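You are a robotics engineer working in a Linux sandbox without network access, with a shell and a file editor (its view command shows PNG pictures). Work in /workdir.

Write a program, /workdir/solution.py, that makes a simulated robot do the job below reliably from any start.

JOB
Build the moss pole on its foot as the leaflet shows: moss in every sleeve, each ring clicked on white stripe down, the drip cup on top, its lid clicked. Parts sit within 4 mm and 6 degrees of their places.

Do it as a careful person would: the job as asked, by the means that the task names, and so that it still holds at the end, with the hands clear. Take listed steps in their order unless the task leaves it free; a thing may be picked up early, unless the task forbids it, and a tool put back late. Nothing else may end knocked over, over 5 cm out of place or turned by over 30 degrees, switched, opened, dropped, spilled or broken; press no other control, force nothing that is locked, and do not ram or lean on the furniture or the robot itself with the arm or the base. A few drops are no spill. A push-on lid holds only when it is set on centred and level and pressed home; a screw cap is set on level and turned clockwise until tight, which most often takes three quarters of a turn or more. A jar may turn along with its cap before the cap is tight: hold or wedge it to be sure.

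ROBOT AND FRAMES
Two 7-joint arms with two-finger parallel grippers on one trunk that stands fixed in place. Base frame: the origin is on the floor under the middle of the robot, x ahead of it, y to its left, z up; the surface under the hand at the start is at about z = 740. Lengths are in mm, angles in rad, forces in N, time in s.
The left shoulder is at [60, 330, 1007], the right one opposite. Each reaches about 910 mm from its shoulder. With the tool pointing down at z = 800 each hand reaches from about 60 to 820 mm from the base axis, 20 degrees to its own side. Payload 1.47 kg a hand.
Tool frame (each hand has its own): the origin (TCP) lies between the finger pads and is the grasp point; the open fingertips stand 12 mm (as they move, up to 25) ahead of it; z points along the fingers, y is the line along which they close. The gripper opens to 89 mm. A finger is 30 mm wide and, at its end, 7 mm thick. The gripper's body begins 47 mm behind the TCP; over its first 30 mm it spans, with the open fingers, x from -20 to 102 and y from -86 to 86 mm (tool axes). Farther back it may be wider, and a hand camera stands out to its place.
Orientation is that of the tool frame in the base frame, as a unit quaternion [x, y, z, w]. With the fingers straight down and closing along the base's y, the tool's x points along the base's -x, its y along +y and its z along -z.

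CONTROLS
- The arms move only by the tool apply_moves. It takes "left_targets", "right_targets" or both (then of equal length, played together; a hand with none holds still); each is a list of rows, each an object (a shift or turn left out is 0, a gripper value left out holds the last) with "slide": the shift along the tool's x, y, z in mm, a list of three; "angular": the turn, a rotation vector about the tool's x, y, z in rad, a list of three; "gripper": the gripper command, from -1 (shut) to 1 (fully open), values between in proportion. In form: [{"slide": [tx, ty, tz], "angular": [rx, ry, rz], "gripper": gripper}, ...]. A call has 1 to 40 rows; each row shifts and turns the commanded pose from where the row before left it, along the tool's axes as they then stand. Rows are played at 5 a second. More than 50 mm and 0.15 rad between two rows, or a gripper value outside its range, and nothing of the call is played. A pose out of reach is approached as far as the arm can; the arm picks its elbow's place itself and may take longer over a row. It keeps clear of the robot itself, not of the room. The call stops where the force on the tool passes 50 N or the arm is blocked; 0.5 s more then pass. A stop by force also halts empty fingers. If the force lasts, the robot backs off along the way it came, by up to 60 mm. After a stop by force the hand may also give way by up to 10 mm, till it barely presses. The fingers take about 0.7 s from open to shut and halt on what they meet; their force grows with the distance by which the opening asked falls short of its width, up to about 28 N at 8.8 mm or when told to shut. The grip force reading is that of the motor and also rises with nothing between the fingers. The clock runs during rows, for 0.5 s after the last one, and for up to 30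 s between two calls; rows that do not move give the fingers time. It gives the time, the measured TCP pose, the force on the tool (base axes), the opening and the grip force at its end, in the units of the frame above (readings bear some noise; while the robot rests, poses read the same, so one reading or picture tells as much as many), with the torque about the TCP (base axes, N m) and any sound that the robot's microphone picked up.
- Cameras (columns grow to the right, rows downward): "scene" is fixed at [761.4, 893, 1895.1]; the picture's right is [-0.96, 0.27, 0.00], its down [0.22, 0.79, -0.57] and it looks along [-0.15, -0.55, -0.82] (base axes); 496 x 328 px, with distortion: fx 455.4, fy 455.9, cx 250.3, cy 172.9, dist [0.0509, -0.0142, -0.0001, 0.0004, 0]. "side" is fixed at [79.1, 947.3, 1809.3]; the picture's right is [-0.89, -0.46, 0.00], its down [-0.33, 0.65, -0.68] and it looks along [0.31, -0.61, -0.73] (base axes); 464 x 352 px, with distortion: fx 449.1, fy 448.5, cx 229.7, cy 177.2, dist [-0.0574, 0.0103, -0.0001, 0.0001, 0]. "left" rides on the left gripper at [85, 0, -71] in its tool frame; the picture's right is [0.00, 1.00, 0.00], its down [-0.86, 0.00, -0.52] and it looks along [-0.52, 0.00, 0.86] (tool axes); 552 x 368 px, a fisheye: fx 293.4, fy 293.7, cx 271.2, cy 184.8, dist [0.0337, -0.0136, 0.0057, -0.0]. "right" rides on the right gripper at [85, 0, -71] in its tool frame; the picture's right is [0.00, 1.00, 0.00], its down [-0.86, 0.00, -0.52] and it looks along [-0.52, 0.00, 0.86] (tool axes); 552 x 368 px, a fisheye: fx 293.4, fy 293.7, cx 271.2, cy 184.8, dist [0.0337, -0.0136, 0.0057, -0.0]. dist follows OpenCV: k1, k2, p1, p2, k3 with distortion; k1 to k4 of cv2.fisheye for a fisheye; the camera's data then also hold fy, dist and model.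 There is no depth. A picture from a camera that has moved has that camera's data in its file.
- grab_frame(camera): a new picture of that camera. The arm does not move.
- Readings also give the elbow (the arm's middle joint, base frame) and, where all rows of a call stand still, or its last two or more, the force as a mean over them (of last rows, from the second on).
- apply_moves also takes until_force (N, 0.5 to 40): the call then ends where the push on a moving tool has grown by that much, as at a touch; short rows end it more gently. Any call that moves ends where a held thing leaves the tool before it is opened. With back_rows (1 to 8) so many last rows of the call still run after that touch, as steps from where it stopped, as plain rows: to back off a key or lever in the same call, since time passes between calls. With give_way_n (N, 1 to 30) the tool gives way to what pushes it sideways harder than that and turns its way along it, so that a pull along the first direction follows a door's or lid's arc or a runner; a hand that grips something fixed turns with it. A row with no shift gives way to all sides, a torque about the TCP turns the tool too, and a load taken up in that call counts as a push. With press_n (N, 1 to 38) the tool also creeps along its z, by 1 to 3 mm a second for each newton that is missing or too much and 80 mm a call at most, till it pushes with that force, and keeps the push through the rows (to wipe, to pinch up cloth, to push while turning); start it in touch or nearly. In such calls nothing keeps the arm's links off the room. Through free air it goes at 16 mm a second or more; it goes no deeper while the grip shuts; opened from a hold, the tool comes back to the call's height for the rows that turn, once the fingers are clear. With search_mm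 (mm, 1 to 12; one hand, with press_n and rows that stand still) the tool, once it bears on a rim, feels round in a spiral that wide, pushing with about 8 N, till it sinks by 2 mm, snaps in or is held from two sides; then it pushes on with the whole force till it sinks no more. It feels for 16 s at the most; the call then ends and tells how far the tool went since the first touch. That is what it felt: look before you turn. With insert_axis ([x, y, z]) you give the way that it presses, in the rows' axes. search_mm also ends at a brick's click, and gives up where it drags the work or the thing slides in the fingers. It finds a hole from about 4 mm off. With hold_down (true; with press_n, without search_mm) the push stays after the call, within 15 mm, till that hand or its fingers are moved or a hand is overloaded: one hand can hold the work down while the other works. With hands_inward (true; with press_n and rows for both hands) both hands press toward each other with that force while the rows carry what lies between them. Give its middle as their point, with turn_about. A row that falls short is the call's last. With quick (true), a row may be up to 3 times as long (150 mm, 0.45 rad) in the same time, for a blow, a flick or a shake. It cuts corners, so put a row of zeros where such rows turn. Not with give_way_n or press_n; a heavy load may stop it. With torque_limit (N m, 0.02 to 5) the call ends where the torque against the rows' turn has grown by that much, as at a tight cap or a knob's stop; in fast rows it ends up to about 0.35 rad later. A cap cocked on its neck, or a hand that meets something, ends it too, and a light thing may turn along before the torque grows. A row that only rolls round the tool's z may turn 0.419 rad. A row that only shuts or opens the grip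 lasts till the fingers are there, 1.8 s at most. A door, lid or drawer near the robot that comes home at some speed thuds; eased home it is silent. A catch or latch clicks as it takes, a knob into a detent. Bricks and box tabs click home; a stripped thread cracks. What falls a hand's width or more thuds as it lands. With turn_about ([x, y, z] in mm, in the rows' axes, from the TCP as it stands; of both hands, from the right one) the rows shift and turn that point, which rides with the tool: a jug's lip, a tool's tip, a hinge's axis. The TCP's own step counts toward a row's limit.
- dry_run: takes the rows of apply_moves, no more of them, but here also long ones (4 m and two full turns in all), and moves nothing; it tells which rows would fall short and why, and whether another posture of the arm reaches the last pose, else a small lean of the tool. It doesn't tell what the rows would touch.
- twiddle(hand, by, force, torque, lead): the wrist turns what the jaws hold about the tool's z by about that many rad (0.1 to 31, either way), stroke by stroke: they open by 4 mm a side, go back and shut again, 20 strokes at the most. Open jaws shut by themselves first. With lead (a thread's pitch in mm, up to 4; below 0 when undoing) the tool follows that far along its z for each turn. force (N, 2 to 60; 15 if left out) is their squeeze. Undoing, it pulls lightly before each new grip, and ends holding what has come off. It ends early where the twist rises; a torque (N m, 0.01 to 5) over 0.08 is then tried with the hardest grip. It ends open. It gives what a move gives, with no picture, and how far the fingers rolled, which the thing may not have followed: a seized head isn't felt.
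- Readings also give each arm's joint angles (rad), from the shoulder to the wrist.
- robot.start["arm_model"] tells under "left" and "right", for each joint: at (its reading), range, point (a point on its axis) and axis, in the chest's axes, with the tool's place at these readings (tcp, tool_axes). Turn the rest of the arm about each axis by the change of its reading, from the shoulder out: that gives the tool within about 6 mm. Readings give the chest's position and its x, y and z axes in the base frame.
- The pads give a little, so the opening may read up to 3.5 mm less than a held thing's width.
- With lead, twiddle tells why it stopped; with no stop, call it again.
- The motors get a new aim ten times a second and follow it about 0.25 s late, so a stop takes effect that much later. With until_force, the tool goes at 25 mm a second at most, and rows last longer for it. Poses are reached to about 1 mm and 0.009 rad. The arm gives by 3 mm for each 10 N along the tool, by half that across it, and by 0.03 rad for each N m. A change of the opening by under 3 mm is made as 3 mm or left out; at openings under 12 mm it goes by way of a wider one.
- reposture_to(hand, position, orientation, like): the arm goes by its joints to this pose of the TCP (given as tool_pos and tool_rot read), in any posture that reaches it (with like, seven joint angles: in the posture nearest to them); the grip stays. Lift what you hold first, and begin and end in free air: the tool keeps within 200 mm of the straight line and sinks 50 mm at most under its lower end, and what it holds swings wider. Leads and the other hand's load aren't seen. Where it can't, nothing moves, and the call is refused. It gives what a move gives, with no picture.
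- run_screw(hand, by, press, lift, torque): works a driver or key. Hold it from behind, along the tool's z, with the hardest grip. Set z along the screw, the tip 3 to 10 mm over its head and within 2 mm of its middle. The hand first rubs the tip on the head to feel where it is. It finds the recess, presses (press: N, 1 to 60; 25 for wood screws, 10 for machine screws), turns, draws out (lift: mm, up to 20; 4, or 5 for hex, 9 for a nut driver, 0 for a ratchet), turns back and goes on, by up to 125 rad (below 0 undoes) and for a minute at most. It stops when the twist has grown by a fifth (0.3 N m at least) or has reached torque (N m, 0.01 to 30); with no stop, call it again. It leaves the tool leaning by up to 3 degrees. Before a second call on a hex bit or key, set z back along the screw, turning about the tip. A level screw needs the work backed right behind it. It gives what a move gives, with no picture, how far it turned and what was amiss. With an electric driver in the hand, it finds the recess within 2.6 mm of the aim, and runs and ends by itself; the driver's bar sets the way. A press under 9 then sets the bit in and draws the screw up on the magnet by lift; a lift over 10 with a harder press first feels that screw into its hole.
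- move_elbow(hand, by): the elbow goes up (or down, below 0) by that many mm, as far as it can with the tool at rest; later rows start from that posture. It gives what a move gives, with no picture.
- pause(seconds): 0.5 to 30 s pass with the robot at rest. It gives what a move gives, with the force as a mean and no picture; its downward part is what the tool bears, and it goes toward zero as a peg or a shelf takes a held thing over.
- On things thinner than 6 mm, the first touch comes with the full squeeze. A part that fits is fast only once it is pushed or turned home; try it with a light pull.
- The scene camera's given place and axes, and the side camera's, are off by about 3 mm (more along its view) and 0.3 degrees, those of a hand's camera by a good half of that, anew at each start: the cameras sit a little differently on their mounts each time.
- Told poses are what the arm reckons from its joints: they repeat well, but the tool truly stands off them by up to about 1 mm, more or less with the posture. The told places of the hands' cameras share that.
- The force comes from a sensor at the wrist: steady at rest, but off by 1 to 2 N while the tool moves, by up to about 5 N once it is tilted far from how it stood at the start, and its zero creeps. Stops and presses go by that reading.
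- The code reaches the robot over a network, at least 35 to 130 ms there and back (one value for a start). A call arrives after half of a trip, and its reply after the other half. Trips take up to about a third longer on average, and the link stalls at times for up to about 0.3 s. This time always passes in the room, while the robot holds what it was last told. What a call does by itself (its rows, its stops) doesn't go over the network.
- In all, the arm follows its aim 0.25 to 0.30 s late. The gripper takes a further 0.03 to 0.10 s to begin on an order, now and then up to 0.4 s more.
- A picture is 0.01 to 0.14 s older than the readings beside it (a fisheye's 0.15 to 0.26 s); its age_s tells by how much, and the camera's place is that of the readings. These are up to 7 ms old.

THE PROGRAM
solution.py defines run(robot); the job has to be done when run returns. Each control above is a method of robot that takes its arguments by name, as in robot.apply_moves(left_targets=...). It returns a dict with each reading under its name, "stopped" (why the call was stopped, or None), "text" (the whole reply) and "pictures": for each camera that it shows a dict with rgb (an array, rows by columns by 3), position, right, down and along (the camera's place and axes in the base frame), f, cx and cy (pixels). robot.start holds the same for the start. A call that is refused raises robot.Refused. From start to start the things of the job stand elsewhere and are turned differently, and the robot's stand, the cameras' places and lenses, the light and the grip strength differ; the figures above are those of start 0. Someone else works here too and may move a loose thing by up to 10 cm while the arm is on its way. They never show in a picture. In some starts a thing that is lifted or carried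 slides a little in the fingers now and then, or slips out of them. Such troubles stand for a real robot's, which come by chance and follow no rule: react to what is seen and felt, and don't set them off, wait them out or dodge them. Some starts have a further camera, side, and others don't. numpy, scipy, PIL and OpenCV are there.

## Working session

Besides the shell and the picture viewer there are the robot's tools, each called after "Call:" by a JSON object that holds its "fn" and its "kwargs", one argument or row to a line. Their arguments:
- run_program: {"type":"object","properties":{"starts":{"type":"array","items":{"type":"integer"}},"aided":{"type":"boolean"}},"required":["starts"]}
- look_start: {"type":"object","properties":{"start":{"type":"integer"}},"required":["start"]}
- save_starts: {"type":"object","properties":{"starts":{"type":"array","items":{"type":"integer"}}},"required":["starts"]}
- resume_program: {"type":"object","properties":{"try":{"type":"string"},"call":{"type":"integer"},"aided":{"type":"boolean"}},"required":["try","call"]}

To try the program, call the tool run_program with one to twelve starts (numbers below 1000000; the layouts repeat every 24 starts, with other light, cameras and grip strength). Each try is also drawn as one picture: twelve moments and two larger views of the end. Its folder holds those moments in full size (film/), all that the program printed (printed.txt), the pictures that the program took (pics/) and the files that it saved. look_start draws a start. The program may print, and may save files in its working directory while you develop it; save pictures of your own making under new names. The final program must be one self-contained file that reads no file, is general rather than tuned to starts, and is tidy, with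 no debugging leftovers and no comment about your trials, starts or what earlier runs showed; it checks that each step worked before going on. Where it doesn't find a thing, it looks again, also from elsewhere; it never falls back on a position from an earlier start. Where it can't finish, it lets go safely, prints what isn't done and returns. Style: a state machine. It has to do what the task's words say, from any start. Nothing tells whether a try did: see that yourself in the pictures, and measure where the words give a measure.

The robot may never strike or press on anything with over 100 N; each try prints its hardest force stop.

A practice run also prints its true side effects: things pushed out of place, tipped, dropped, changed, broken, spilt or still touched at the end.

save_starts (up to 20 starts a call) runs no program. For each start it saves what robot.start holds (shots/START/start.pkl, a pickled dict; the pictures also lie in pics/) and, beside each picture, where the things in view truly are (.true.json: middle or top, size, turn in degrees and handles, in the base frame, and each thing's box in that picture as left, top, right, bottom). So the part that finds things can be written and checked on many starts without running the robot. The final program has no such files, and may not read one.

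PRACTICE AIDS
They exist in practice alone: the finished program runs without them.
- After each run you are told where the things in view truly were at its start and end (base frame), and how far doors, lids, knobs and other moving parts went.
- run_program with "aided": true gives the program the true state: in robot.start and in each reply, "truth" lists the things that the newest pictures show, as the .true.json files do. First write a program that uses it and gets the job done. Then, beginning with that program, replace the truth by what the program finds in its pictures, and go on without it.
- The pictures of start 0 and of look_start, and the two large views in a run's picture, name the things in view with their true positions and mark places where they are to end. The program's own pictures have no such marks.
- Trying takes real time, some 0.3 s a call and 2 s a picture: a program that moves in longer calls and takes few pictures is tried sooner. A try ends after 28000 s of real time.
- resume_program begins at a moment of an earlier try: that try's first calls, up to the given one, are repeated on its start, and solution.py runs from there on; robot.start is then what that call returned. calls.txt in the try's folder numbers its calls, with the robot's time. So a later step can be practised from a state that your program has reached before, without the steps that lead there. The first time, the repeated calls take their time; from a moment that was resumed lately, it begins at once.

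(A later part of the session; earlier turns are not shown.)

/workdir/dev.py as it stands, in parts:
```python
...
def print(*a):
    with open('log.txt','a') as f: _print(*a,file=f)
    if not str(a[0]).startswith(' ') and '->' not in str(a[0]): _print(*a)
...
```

Call:
{"fn": "run_program", "kwargs": {
  "starts": [1000,1001,1002,1003,1004,1005,1006,1007,1008,1009,1010,1011]
}}

```text
start 1000: the program ran to its end; ended at 412 s after 252 calls; force stops 0; side effects: none; picture: runs/044_start1000/film.png
truly, at the start (base frame, mm): cast pole foot middle [434.0, -201.0, 763.0], turned 81.0 degrees; black mesh sleeve middle [569.0, 89.0, 791.0], turned 81.0 degrees; pressed moss core middle [291.0, 48.0, 788.0], turned 36.0 degrees; black mesh sleeve middle [416.0, -1.0, 791.0], turned 162.0 degrees; pressed moss core middle [288.0, 295.0, 788.0], turned -47.0 degrees; black mesh sleeve middle [492.0, 194.0, 791.0], turned -104.0 degrees; pressed moss core middle [490.0, 45.0, 788.0], turned -122.0 degrees; white drip cup middle [306.0, -150.0, 774.0], turned 10.0 degrees; green joining ring middle [318.0, -60.0, 763.0], turned 26.0 degrees; green joining ring middle [310.0, -378.0, 763.0], turned 171.0 degrees; green joining ring middle [349.0, -478.0, 763.0], turned -134.0 degrees; blue drip lid middle [555.0, -408.0, 762.0], turned -116.0 degrees; moss pole kit board middle [430.0, -110.0, 744.0], turned -90.0 degrees
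truly, at the end (base frame, mm): cast pole foot middle [434.0, -201.0, 763.0], turned 81.0 degrees; black mesh sleeve middle [435.0, -201.0, 803.0], turned 21.0 degrees; pressed moss core middle [434.0, -201.0, 891.0], turned -72.0 degrees; black mesh sleeve middle [434.0, -201.0, 891.0], turned 102.0 degrees; pressed moss core middle [433.0, -200.0, 979.0], turned -92.0 degrees; black mesh sleeve middle [434.0, -200.0, 979.0], turned 167.0 degrees; pressed moss core middle [435.0, -199.0, 803.0], turned 180.0 degrees; white drip cup middle [434.0, -200.0, 1050.0], turned -21.0 degrees; green joining ring middle [435.0, -201.0, 851.0], turned 18.0 degrees; green joining ring middle [434.0, -200.0, 1027.0], turned 157.0 degrees; green joining ring middle [434.0, -201.0, 939.0], turned -59.0 degrees; blue drip lid middle [434.0, -200.0, 1082.0], turned -132.0 degrees
Step 3: the hand met something on its way down.
Step 3: the ring is not where it was seen.
The moss pole is built.

start 1001: the program ran to its end; ended at 455 s after 290 calls; force stops 0; side effects: none; picture: runs/044_start1001/film.png
truly, at the start (base frame, mm): cast pole foot middle [451.0, 32.0, 763.0], turned -169.0 degrees; black mesh sleeve middle [572.0, -45.0, 791.0], turned 123.0 degrees; pressed moss core middle [316.0, 107.0, 788.0], turned 102.0 degrees; black mesh sleeve middle [557.0, 300.0, 791.0], turned -175.0 degrees; pressed moss core middle [382.0, 272.0, 788.0], turned -177.0 degrees; black mesh sleeve middle [459.0, 337.0, 791.0], turned 99.0 degrees; pressed moss core middle [307.0, 265.0, 788.0], turned -150.0 degrees; white drip cup middle [314.0, -165.0, 774.0], turned -55.0 degrees; green joining ring middle [314.0, -56.0, 763.0], turned -146.0 degrees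; green joining ring middle [262.0, -300.0, 762.0], turned -120.0 degrees; green joining ring middle [350.0, -361.0, 763.0], turned -74.0 degrees; blue drip lid middle [529.0, -325.0, 762.0], turned -154.0 degrees; moss pole kit board middle [430.0, 40.0, 744.0], turned -90.0 degrees
truly, at the end (base frame, mm): cast pole foot middle [451.0, 32.0, 763.0], turned -169.0 degrees; black mesh sleeve middle [451.0, 32.0, 803.0], turned 135.0 degrees; pressed moss core middle [451.0, 32.0, 803.0], turned 82.0 degrees; black mesh sleeve middle [451.0, 33.0, 891.0], turned 167.0 degrees; pressed moss core middle [452.0, 33.0, 891.0], turned 136.0 degrees; black mesh sleeve middle [451.0, 32.0, 979.0], turned 7.0 degrees; pressed moss core middle [452.0, 32.0, 979.0], turned 160.0 degrees; white drip cup middle [451.0, 33.0, 1050.0], turned 18.0 degrees; green joining ring middle [451.0, 32.0, 851.0], turned -149.0 degrees; green joining ring middle [451.0, 33.0, 939.0], turned -34.0 degrees; green joining ring middle [451.0, 32.0, 1027.0], turned 25.0 degrees; blue drip lid middle [451.0, 33.0, 1082.0], turned -125.0 degrees
Step 10: the cup has slipped out of the fingers.
The moss pole is built.

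start 1002: the program ran to its end; ended at 393 s after 248 calls; force stops 0; side effects: none; picture: runs/044_start1002/film.png
truly, at the start (base frame, mm): cast pole foot middle [513.0, -178.0, 763.0], turned -76.0 degrees; black mesh sleeve middle [549.0, -31.0, 791.0], turned -154.0 degrees; pressed moss core middle [610.0, 179.0, 788.0], turned 13.0 degrees; black mesh sleeve middle [352.0, 300.0, 791.0], turned 11.0 degrees; pressed moss core middle [584.0, 265.0, 788.0], turned -141.0 degrees; black mesh sleeve middle [476.0, 193.0, 791.0], turned -125.0 degrees; pressed moss core middle [336.0, 217.0, 788.0], turned 73.0 degrees; white drip cup middle [305.0, -359.0, 770.0], turned 99.0 degrees; green joining ring middle [552.0, -357.0, 763.0], turned -80.0 degrees; green joining ring middle [354.0, -101.0, 763.0], turned 47.0 degrees; green joining ring middle [349.0, -474.0, 763.0], turned -66.0 degrees; blue drip lid middle [552.0, -476.0, 762.0], turned 28.0 degrees; moss pole kit board middle [475.0, -112.0, 744.0], turned -89.0 degrees
truly, at the end (base frame, mm): cast pole foot middle [513.0, -178.0, 763.0], turned -76.0 degrees; black mesh sleeve middle [513.0, -178.0, 803.0], turned 177.0 degrees; pressed moss core middle [513.0, -177.0, 803.0], turned -62.0 degrees; black mesh sleeve middle [514.0, -177.0, 979.0], turned -18.0 degrees; pressed moss core middle [513.0, -176.0, 979.0], turned -146.0 degrees; black mesh sleeve middle [513.0, -178.0, 891.0], turned -154.0 degrees; pressed moss core middle [514.0, -178.0, 891.0], turned 109.0 degrees; white drip cup middle [514.0, -177.0, 1050.0], turned -172.0 degrees; green joining ring middle [513.0, -178.0, 939.0], turned -64.0 degrees; green joining ring middle [513.0, -178.0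, 851.0], turned 79.0 degrees; green joining ring middle [514.0, -177.0, 1027.0], turned 10.0 degrees; blue drip lid middle [514.0, -177.0, 1082.0], turned 27.0 degrees
The moss pole is built.

start 1003: the program ran to its end; ended at 461 s after 284 calls; force stops 0; side effects: none; picture: runs/044_start1003/film.png
truly, at the start (base frame, mm): cast pole foot middle [454.0, 45.0, 763.0], turned -149.0 degrees; black mesh sleeve middle [587.0, 205.0, 791.0], turned 72.0 degrees; pressed moss core middle [375.0, 352.0, 788.0], turned -59.0 degrees; black mesh sleeve middle [514.0, 471.0, 764.0], turned -180.0 degrees; pressed moss core middle [396.0, 251.0, 788.0], turned 11.0 degrees; black mesh sleeve middle [523.0, 301.0, 791.0], turned 132.0 degrees; pressed moss core middle [434.0, 458.0, 760.0], turned -2.0 degrees; white drip cup middle [615.0, -171.0, 774.0], turned -89.0 degrees; green joining ring middle [598.0, 102.0, 763.0], turned -152.0 degrees; green joining ring middle [473.0, -184.0, 763.0], turned -48.0 degrees; green joining ring middle [365.0, -334.0, 761.0], turned -32.0 degrees; blue drip lid middle [573.0, -390.0, 762.0], turned -111.0 degrees; moss pole kit board middle [532.0, -17.0, 744.0], turned -89.0 degrees; moss pole leaflet middle [863.0, -220.0, 873.0], turned -100.0 degrees
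truly, at the end (base frame, mm): cast pole foot middle [455.0, 45.0, 763.0], turned -149.0 degrees; black mesh sleeve middle [455.0, 45.0, 803.0], turned 40.0 degrees; pressed moss core middle [455.0, 45.0, 891.0], turned -46.0 degrees; black mesh sleeve middle [454.0, 45.0, 979.0], turned 161.0 degrees; pressed moss core middle [455.0, 44.0, 803.0], turned -5.0 degrees; black mesh sleeve middle [454.0, 45.0, 891.0], turned 101.0 degrees; pressed moss core middle [454.0, 44.0, 979.0], turned 6.0 degrees; white drip cup middle [454.0, 45.0, 1050.0], turned -41.0 degrees; green joining ring middle [455.0, 45.0, 851.0], turned -169.0 degrees; green joining ring middle [454.0, 45.0, 939.0], turned -5.0 degrees; green joining ring middle [454.0, 45.0, 1027.0], turned 57.0 degrees; blue drip lid middle [454.0, 45.0, 1082.0], turned -53.0 degrees
The moss pole is built.

start 1004: the program ran to its end; ended at 379 s after 247 calls; force stops 0; side effects: none; picture: runs/044_start1004/film.png
truly, at the start (base frame, mm): cast pole foot middle [415.0, -113.0, 763.0], turned -88.0 degrees; black mesh sleeve middle [223.0, 87.0, 791.0], turned -71.0 degrees; pressed moss core middle [419.0, 41.0, 788.0], turned -2.0 degrees; black mesh sleeve middle [519.0, 141.0, 791.0], turned 128.0 degrees; pressed moss core middle [489.0, 51.0, 788.0], turned -140.0 degrees; black mesh sleeve middle [403.0, 154.0, 791.0], turned -169.0 degrees; pressed moss core middle [357.0, 82.0, 788.0], turned 101.0 degrees; white drip cup middle [328.0, -455.0, 774.0], turned 81.0 degrees; green joining ring middle [278.0, -77.0, 763.0], turned -125.0 degrees; green joining ring middle [237.0, -248.0, 763.0], turned 87.0 degrees; green joining ring middle [235.0, -429.0, 763.0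], turned -58.0 degrees; blue drip lid middle [507.0, -381.0, 762.0], turned -23.0 degrees; moss pole kit board middle [380.0, -114.0, 744.0], turned -88.0 degrees; moss pole leaflet middle [757.0, -215.0, 873.0], turned -109.0 degrees
truly, at the end (base frame, mm): cast pole foot middle [415.0, -113.0, 763.0], turned -88.0 degrees; black mesh sleeve middle [415.0, -112.0, 979.0], turned -85.0 degrees; pressed moss core middle [415.0, -111.0, 891.0], turned -49.0 degrees; black mesh sleeve middle [415.0, -113.0, 803.0], turned 54.0 degrees; pressed moss core middle [415.0, -112.0, 803.0], turned 177.0 degrees; black mesh sleeve middle [415.0, -112.0, 891.0], turned -168.0 degrees; pressed moss core middle [414.0, -113.0, 979.0], turned 89.0 degrees; white drip cup middle [415.0, -112.0, 1050.0], turned -175.0 degrees; green joining ring middle [415.0, -112.0, 939.0], turned -123.0 degrees; green joining ring middle [415.0, -113.0, 851.0], turned 117.0 degrees; green joining ring middle [415.0, -112.0, 1027.0], turned 84.0 degrees; blue drip lid middle [415.0, -112.0, 1082.0], turned 36.0 degrees
The moss pole is built.

start 1005: the program ran to its end; ended at 399 s after 246 calls; force stops 0; side effects: none; picture: runs/044_start1005/film.png
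truly, at the start (base frame, mm): cast pole foot middle [380.0, -71.0, 763.0], turned -66.0 degrees; black mesh sleeve middle [274.0, 345.0, 791.0], turned -127.0 degrees; pressed moss core middle [310.0, 52.0, 788.0], turned 57.0 degrees; black mesh sleeve middle [476.0, 351.0, 791.0], turned 33.0 degrees; pressed moss core middle [468.0, 227.0, 788.0], turned -147.0 degrees; black mesh sleeve middle [380.0, 288.0, 791.0], turned -37.0 degrees; pressed moss core middle [232.0, 104.0, 788.0], turned -103.0 degrees; white drip cup middle [505.0, -88.0, 774.0], turned 83.0 degrees; green joining ring middle [218.0, -157.0, 761.0], turned 44.0 degrees; green joining ring middle [327.0, -372.0, 763.0], turned 20.0 degrees; green joining ring middle [246.0, -459.0, 763.0], turned -111.0 degrees; blue drip lid middle [475.0, -371.0, 762.0], turned 104.0 degrees; moss pole kit board middle [388.0, -66.0, 744.0], turned -89.0 degrees
truly, at the end (base frame, mm): cast pole foot middle [380.0, -71.0, 763.0], turned -66.0 degrees; black mesh sleeve middle [380.0, -70.0, 979.0], turned 138.0 degrees; pressed moss core middle [380.0, -71.0, 803.0], turned 37.0 degrees; black mesh sleeve middle [380.0, -70.0, 803.0], turned -14.0 degrees; pressed moss core middle [379.0, -70.0, 979.0], turned 140.0 degrees; black mesh sleeve middle [380.0, -70.0, 891.0], turned -69.0 degrees; pressed moss core middle [380.0, -70.0, 891.0], turned -155.0 degrees; white drip cup middle [380.0, -70.0, 1050.0], turned 114.0 degrees; green joining ring middle [380.0, -70.0, 851.0], turned 84.0 degrees; green joining ring middle [380.0, -70.0, 939.0], turned 107.0 degrees; green joining ring middle [380.0, -70.0, 1027.0], turned 21.0 degrees; blue drip lid middle [380.0, -69.0, 1082.0], turned 119.0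 degrees
The moss pole is built.

start 1006: the program ran to its end; ended at 406 s after 256 calls; force stops 0; side effects: none; picture: runs/044_start1006/film.png
truly, at the start (base frame, mm): cast pole foot middle [488.0, 59.0, 763.0], turned 24.0 degrees; black mesh sleeve middle [615.0, 319.0, 791.0], turned -73.0 degrees; pressed moss core middle [333.0, -29.0, 788.0], turned -151.0 degrees; black mesh sleeve middle [617.0, 405.0, 791.0], turned -53.0 degrees; pressed moss core middle [363.0, 97.0, 788.0], turned -50.0 degrees; black mesh sleeve middle [495.0, 423.0, 791.0], turned -128.0 degrees; pressed moss core middle [352.0, 405.0, 788.0], turned 169.0 degrees; white drip cup middle [611.0, -87.0, 774.0], turned 52.0 degrees; green joining ring middle [359.0, -157.0, 763.0], turned -3.0 degrees; green joining ring middle [320.0, -336.0, 762.0], turned 67.0 degrees; green joining ring middle [417.0, -259.0, 763.0], turned 13.0 degrees; blue drip lid middle [551.0, -284.0, 762.0], turned -156.0 degrees; moss pole kit board middle [487.0, 49.0, 744.0], turned -90.0 degrees; moss pole leaflet middle [834.0, -148.0, 873.0], turned -81.0 degrees
truly, at the end (base frame, mm): cast pole foot middle [488.0, 59.0, 763.0], turned 24.0 degrees; black mesh sleeve middle [489.0, 59.0, 803.0], turned -118.0 degrees; pressed moss core middle [487.0, 60.0, 891.0], turned -172.0 degrees; black mesh sleeve middle [488.0, 60.0, 891.0], turned -84.0 degrees; pressed moss core middle [488.0, 59.0, 803.0], turned -64.0 degrees; black mesh sleeve middle [488.0, 60.0, 979.0], turned 157.0 degrees; pressed moss core middle [488.0, 60.0, 979.0], turned 169.0 degrees; white drip cup middle [488.0, 60.0, 1050.0], turned 80.0 degrees; green joining ring middle [489.0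, 59.0, 851.0], turned 28.0 degrees; green joining ring middle [488.0, 60.0, 1027.0], turned 138.0 degrees; green joining ring middle [488.0, 60.0, 939.0], turned 55.0 degrees; blue drip lid middle [488.0, 60.0, 1082.0], turned 173.0 degrees
Step 4: the sleeve is not where it was seen.
The moss pole is built.

start 1007: the program ran to its end; ended at 392 s after 245 calls; force stops 0; side effects: none; picture: runs/044_start1007/film.png
truly, at the start (base frame, mm): cast pole foot middle [380.0, -25.0, 763.0], turned -145.0 degrees; black mesh sleeve middle [415.0, 401.0, 791.0], turned -161.0 degrees; pressed moss core middle [260.0, 132.0, 788.0], turned 172.0 degrees; black mesh sleeve middle [397.0, 131.0, 791.0], turned 134.0 degrees; pressed moss core middle [224.0, 301.0, 788.0], turned -38.0 degrees; black mesh sleeve middle [437.0, 294.0, 791.0], turned -69.0 degrees; pressed moss core middle [430.0, 209.0, 788.0], turned -41.0 degrees; white drip cup middle [518.0, -2.0, 774.0], turned 156.0 degrees; green joining ring middle [301.0, -320.0, 763.0], turned -76.0 degrees; green joining ring middle [505.0, -176.0, 763.0], turned 110.0 degrees; green joining ring middle [284.0, -429.0, 763.0], turned 86.0 degrees; blue drip lid middle [371.0, -416.0, 762.0], turned 87.0 degrees; moss pole kit board middle [380.0, -10.0, 744.0], turned -90.0 degrees; moss pole leaflet middle [755.0, -152.0, 873.0], turned -72.0 degrees
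truly, at the end (base frame, mm): cast pole foot middle [380.0, -25.0, 763.0], turned -145.0 degrees; black mesh sleeve middle [379.0, -24.0, 979.0], turned 94.0 degrees; pressed moss core middle [380.0, -25.0, 803.0], turned 148.0 degrees; black mesh sleeve middle [381.0, -25.0, 803.0], turned -150.0 degrees; pressed moss core middle [379.0, -25.0, 979.0], turned -23.0 degrees; black mesh sleeve middle [380.0, -24.0, 891.0], turned -157.0 degrees; pressed moss core middle [381.0, -24.0, 891.0], turned -10.0 degrees; white drip cup middle [380.0, -24.0, 1050.0], turned 171.0 degrees; green joining ring middle [380.0, -24.0, 939.0], turned 3.0 degrees; green joining ring middle [381.0, -25.0, 851.0], turned 126.0 degrees; green joining ring middle [379.0, -24.0, 1027.0], turned 95.0 degrees; blue drip lid middle [380.0, -24.0, 1082.0], turned 177.0 degrees
The moss pole is built.

start 1008: the program ran to its end; ended at 590 s after 351 calls; force stops 0; side effects: none; picture: runs/044_start1008/film.png
truly, at the start (base frame, mm): cast pole foot middle [454.0, 46.0, 763.0], turned -83.0 degrees; black mesh sleeve middle [576.0, 272.0, 791.0], turned -104.0 degrees; pressed moss core middle [486.0, 163.0, 788.0], turned 149.0 degrees; black mesh sleeve middle [601.0, 65.0, 791.0], turned -141.0 degrees; pressed moss core middle [522.0, 510.0, 760.0], turned 177.0 degrees; black mesh sleeve middle [535.0, 381.0, 791.0], turned -143.0 degrees; pressed moss core middle [661.0, 293.0, 788.0], turned 165.0 degrees; white drip cup middle [677.0, -11.0, 774.0], turned 5.0 degrees; green joining ring middle [591.0, -35.0, 763.0], turned 168.0 degrees; green joining ring middle [412.0, -212.0, 763.0], turned 144.0 degrees; green joining ring middle [415.0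, -310.0, 763.0], turned 26.0 degrees; blue drip lid middle [627.0, -214.0, 762.0], turned 29.0 degrees; moss pole kit board middle [530.0, 42.0, 744.0], turned -90.0 degrees
truly, at the end (base frame, mm): cast pole foot middle [454.0, 46.0, 763.0], turned -83.0 degrees; black mesh sleeve middle [454.0, 46.0, 891.0], turned -137.0 degrees; pressed moss core middle [453.0, 46.0, 891.0], turned -170.0 degrees; black mesh sleeve middle [454.0, 46.0, 803.0], turned -159.0 degrees; pressed moss core middle [454.0, 46.0, 979.0], turned 175.0 degrees; black mesh sleeve middle [454.0, 46.0, 979.0], turned 176.0 degrees; pressed moss core middle [454.0, 46.0, 803.0], turned 129.0 degrees; white drip cup middle [454.0, 47.0, 1050.0], turned 50.0 degrees; green joining ring middle [454.0, 46.0, 851.0], turned 165.0 degrees; green joining ring middle [454.0, 46.0, 939.0], turned 170.0 degrees; green joining ring middle [454.0, 46.0, 1027.0], turned 116.0 degrees; blue drip lid middle [454.0, 47.0, 1082.0], turned 28.0 degrees
Step 2: the moss has slipped out of the fingers.
Step 5: the hand met something on its way down.
Step 5: the moss is not where it was seen.
Step 7: the sleeve has slipped out of the fingers.
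The moss pole is built.

start 1009: the program ran to its end; ended at 449 s after 269 calls; force stops 0; side effects: none; picture: runs/044_start1009/film.png
truly, at the start (base frame, mm): cast pole foot middle [488.0, -59.0, 763.0], turned 143.0 degrees; black mesh sleeve middle [572.0, 356.0, 791.0], turned 150.0 degrees; pressed moss core middle [526.0, 178.0, 788.0], turned -165.0 degrees; black mesh sleeve middle [583.0, 77.0, 791.0], turned 130.0 degrees; pressed moss core middle [484.0, 99.0, 788.0], turned 19.0 degrees; black mesh sleeve middle [448.0, 196.0, 791.0], turned -14.0 degrees; pressed moss core middle [343.0, 43.0, 788.0], turned 37.0 degrees; white drip cup middle [550.0, -277.0, 774.0], turned -147.0 degrees; green joining ring middle [332.0, -142.0, 763.0], turned -41.0 degrees; green joining ring middle [321.0, -35.0, 763.0], turned 166.0 degrees; green joining ring middle [385.0, -296.0, 763.0], turned -165.0 degrees; blue drip lid middle [529.0, -393.0, 762.0], turned -133.0 degrees; moss pole kit board middle [480.0, -61.0, 744.0], turned -91.0 degrees
truly, at the end (base frame, mm): cast pole foot middle [488.0, -59.0, 763.0], turned 143.0 degrees; black mesh sleeve middle [488.0, -60.0, 979.0], turned 118.0 degrees; pressed moss core middle [488.0, -60.0, 979.0], turned 148.0 degrees; black mesh sleeve middle [488.0, -59.0, 803.0], turned 96.0 degrees; pressed moss core middle [489.0, -60.0, 803.0], turned -37.0 degrees; black mesh sleeve middle [488.0, -59.0, 891.0], turned -76.0 degrees; pressed moss core middle [488.0, -59.0, 891.0], turned 32.0 degrees; white drip cup middle [488.0, -59.0, 1050.0], turned -102.0 degrees; green joining ring middle [488.0, -59.0, 851.0], turned -28.0 degrees; green joining ring middle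 [488.0, -59.0, 939.0], turned 121.0 degrees; green joining ring middle [488.0, -60.0, 1027.0], turned -108.0 degrees; blue drip lid middle [488.0, -59.0, 1082.0], turned -121.0 degrees
Step 2: the moss has slipped out of the fingers.
The moss pole is built.

start 1010: the program ran to its end; ended at 439 s after 275 calls; force stops 0; side effects: none; picture: runs/044_start1010/film.png
truly, at the start (base frame, mm): cast pole foot middle [556.0, -120.0, 763.0], turned 177.0 degrees; black mesh sleeve middle [523.0, 42.0, 791.0], turned -169.0 degrees; pressed moss core middle [515.0, 315.0, 788.0], turned 144.0 degrees; black mesh sleeve middle [613.0, 102.0, 791.0], turned 1.0 degrees; pressed moss core middle [419.0, 185.0, 788.0], turned -123.0 degrees; black mesh sleeve middle [590.0, 278.0, 791.0], turned 36.0 degrees; pressed moss core middle [613.0, 30.0, 788.0], turned -57.0 degrees; white drip cup middle [648.0, -234.0, 774.0], turned -57.0 degrees; green joining ring middle [407.0, 44.0, 763.0], turned -77.0 degrees; green joining ring middle [388.0, -418.0, 763.0], turned 27.0 degrees; green joining ring middle [413.0, -322.0, 763.0], turned 17.0 degrees; blue drip lid middle [520.0, -473.0, 762.0], turned 53.0 degrees; moss pole kit board middle [538.0, -92.0, 744.0], turned -89.0 degrees
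truly, at the end (base frame, mm): cast pole foot middle [556.0, -120.0, 763.0], turned 177.0 degrees; black mesh sleeve middle [556.0, -120.0, 803.0], turned -179.0 degrees; pressed moss core middle [555.0, -120.0, 979.0], turned -169.0 degrees; black mesh sleeve middle [556.0, -121.0, 891.0], turned -43.0 degrees; pressed moss core middle [557.0, -121.0, 891.0], turned -155.0 degrees; black mesh sleeve middle [555.0, -120.0, 979.0], turned -59.0 degrees; pressed moss core middle [555.0, -120.0, 803.0], turned -78.0 degrees; white drip cup middle [556.0, -120.0, 1050.0], turned -46.0 degrees; green joining ring middle [556.0, -120.0, 851.0], turned -86.0 degrees; green joining ring middle [555.0, -120.0, 1027.0], turned 116.0 degrees; green joining ring middle [556.0, -121.0, 939.0], turned 93.0 degrees; blue drip lid middle [556.0, -120.0, 1082.0], turned 98.0 degrees
Step 1: the sleeve is not where it was seen.
Step 2: the moss has slipped out of the fingers.
The moss pole is built.

start 1011: the program ran to its end; ended at 401 s after 240 calls; force stops 0; side effects: none; picture: runs/044_start1011/film.png
truly, at the start (base frame, mm): cast pole foot middle [345.0, -124.0, 763.0], turned -92.0 degrees; black mesh sleeve middle [578.0, 56.0, 791.0], turned -76.0 degrees; pressed moss core middle [296.0, 12.0, 788.0], turned 70.0 degrees; black mesh sleeve middle [546.0, -205.0, 791.0], turned -74.0 degrees; pressed moss core middle [310.0, 78.0, 788.0], turned -15.0 degrees; black mesh sleeve middle [397.0, 178.0, 791.0], turned -122.0 degrees; pressed moss core middle [410.0, 56.0, 788.0], turned 82.0 degrees; white drip cup middle [255.0, -447.0, 770.0], turned -167.0 degrees; green joining ring middle [284.0, -326.0, 763.0], turned -1.0 degrees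; green joining ring middle [401.0, -381.0, 763.0], turned 70.0 degrees; green joining ring middle [374.0, -541.0, 763.0], turned 82.0 degrees; blue drip lid middle [499.0, -466.0, 762.0], turned -84.0 degrees; moss pole kit board middle [430.0, -160.0, 744.0], turned -90.0 degrees
truly, at the end (base frame, mm): cast pole foot middle [345.0, -124.0, 763.0], turned -92.0 degrees; black mesh sleeve middle [345.0, -124.0, 803.0], turned -106.0 degrees; pressed moss core middle [345.0, -125.0, 891.0], turned 95.0 degrees; black mesh sleeve middle [345.0, -124.0, 891.0], turned -46.0 degrees; pressed moss core middle [346.0, -126.0, 979.0], turned -65.0 degrees; black mesh sleeve middle [345.0, -125.0, 979.0], turned -153.0 degrees; pressed moss core middle [346.0, -125.0, 803.0], turned 30.0 degrees; white drip cup middle [346.0, -125.0, 1050.0], turned 177.0 degrees; green joining ring middle [345.0, -124.0, 851.0], turned 0.0 degrees; green joining ring middle [345.0, -124.0, 939.0], turned 82.0 degrees; green joining ring middle [345.0, -125.0, 1027.0], turned 173.0 degrees; blue drip lid middle [346.0, -125.0, 1082.0], turned -55.0 degrees
The moss pole is built.
```

View /workdir/runs/044_start1008/film.png

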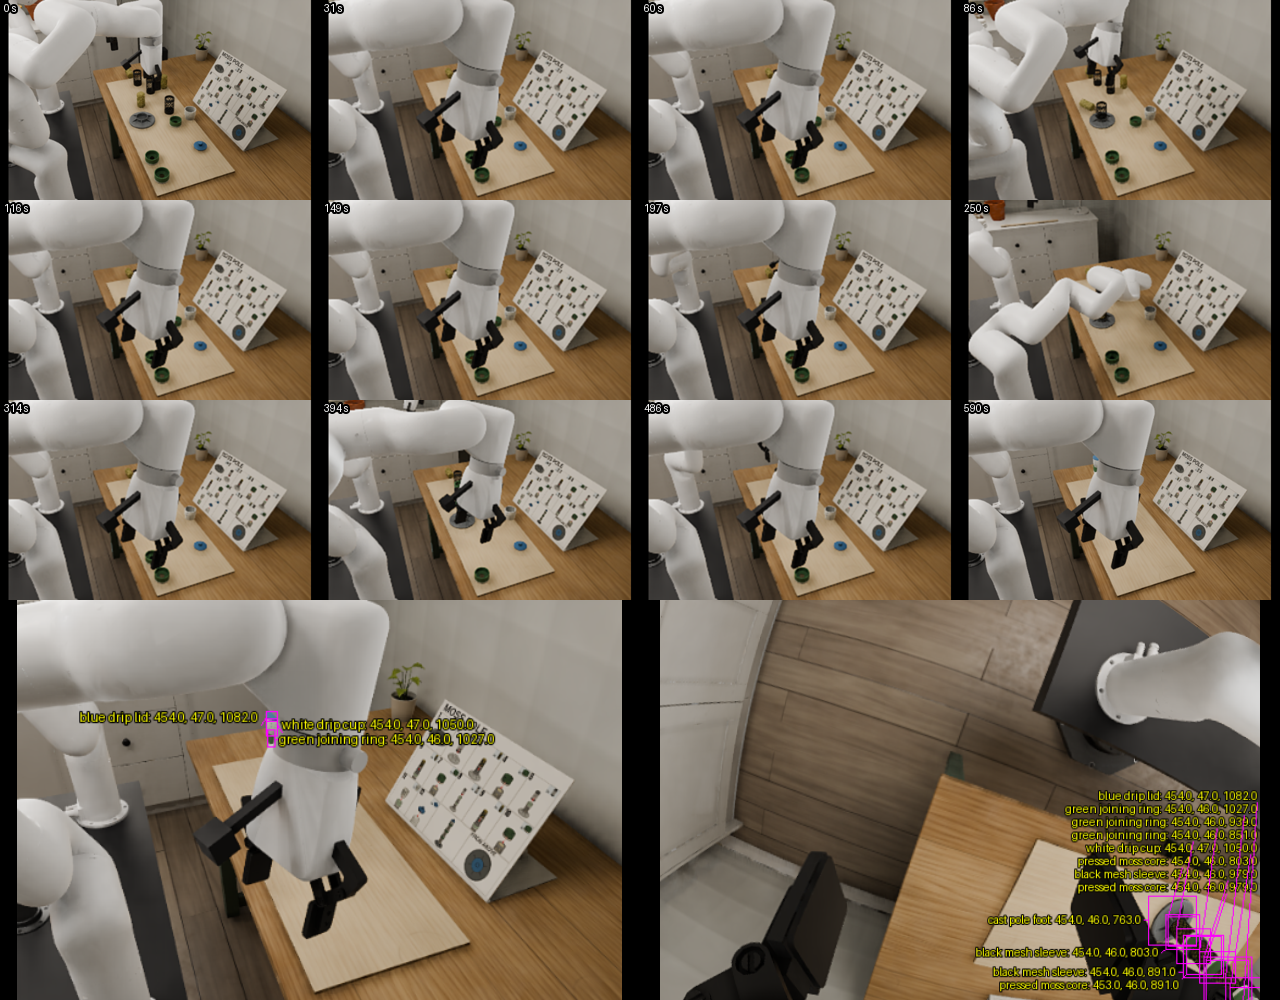

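```bash
cd /workdir; ls runs/044_start1008 runs/044_start1008/film; head -30 runs/044_start1008/calls.txt; cat runs/044_start1008/printed.txt
```

```text
runs/044_start1008:
calls.txt
film
film.png
pics
printed.txt
solution.py

runs/044_start1008/film:
00_0s.png
01_31s.png
02_60s.png
03_86s.png
04_116s.png
05_149s.png
06_197s.png
07_250s.png
08_314s.png
09_394s.png
10_486s.png
11_590s.png
1 1.6 s reposture_to
2 2.7 s pause
3 2.8 s grab_frame
4 4.1 s reposture_to
5 5.2 s pause
6 5.2 s grab_frame
7 12.3 s reposture_to
8 13.3 s pause
9 13.4 s grab_frame
10 20.4 s reposture_to
11 21.5 s pause
12 21.5 s grab_frame
13 30.5 s reposture_to
14 32.6 s reposture_to
15 33.6 s pause
16 33.7 s grab_frame
17 37.0 s apply_moves
18 38.1 s pause
19 38.1 s grab_frame
20 39.9 s apply_moves
21 41.7 s apply_moves
22 43.3 s reposture_to
23 44.3 s pause
24 44.4 s grab_frame
25 45.9 s apply_moves
26 47.0 s pause
27 50.7 s apply_moves
28 51.9 s apply_moves
29 53.1 s apply_moves
30 54.1 s apply_moves
Step 2: the moss has slipped out of the fingers.
Step 5: the hand met something on its way down.
Step 5: the moss is not where it was seen.
Step 7: the sleeve has slipped out of the fingers.
The moss pole is built.
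```

```bash
cd /workdir; python - <<'EOF'
from PIL import Image
import glob
ims=[]
for s in (1000,1001,1002,1003,1004,1005,1006,1007,1009,1010,1011):
    f=sorted(glob.glob(f'runs/044_start{s}/film/*.png'))[-1]
    ims.append(Image.open(f).convert('RGB'))
print([i.size for i in ims])
W,H=400,270
out=Image.new('RGB',(4*W,3*H))
for k,i in enumerate(ims): out.paste(i.resize((W,H)),((k%4)*W,(k//4)*H))
out.save('v/ends.png')
EOF
```

```text
[(640, 400), (640, 400), (640, 400), (640, 400), (640, 400), (640, 400), (640, 400), (640, 400), (640, 400), (640, 400), (640, 400)]
```

View /workdir/v/ends.png

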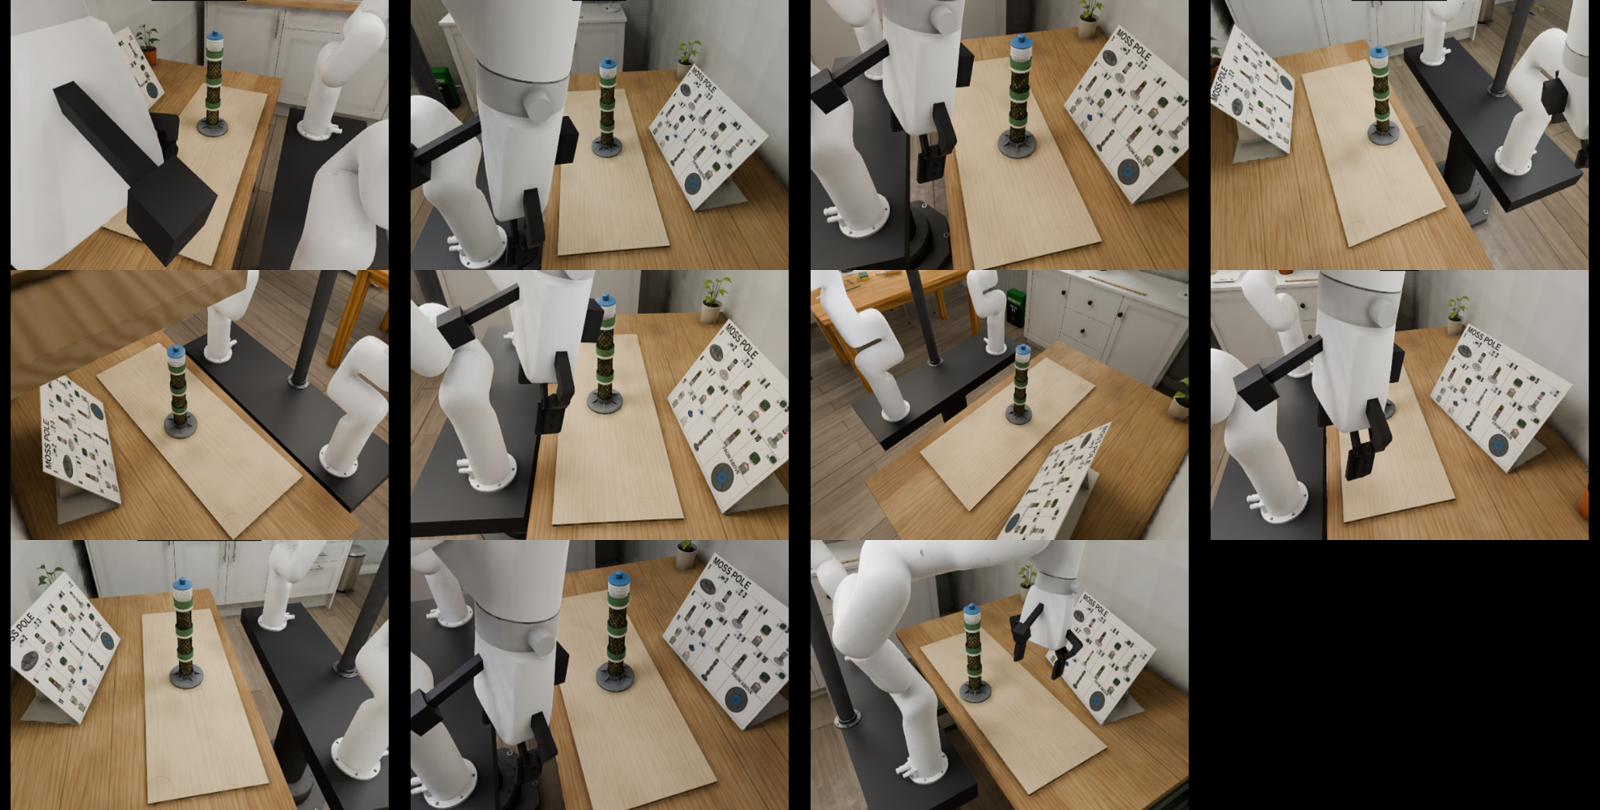

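```bash
cd /workdir; python - <<'EOF'
from PIL import Image
import glob
c={1000:(213,85),1001:(208,105),1002:(219,95),1003:(181,95),1004:(178,120),1005:(205,85),1006:(220,115),1009:(184,92),1010:(217,92),1011:(175,112)}
out=Image.new('RGB',(160*10,560))
for k,(s,(x,y)) in enumerate(c.items()):
    i=Image.open(sorted(glob.glob(f'runs/044_start{s}/film/*.png'))[-1]).convert('RGB')
    x*=1.6;y*=400/270
    out.paste(i.crop((int(x-28),int(y-98),int(x+28),int(y+98))).resize((160,560),Image.LANCZOS),(160*k,0))
out.save('v/ends.png')
EOF
```

```text
(no output)
```

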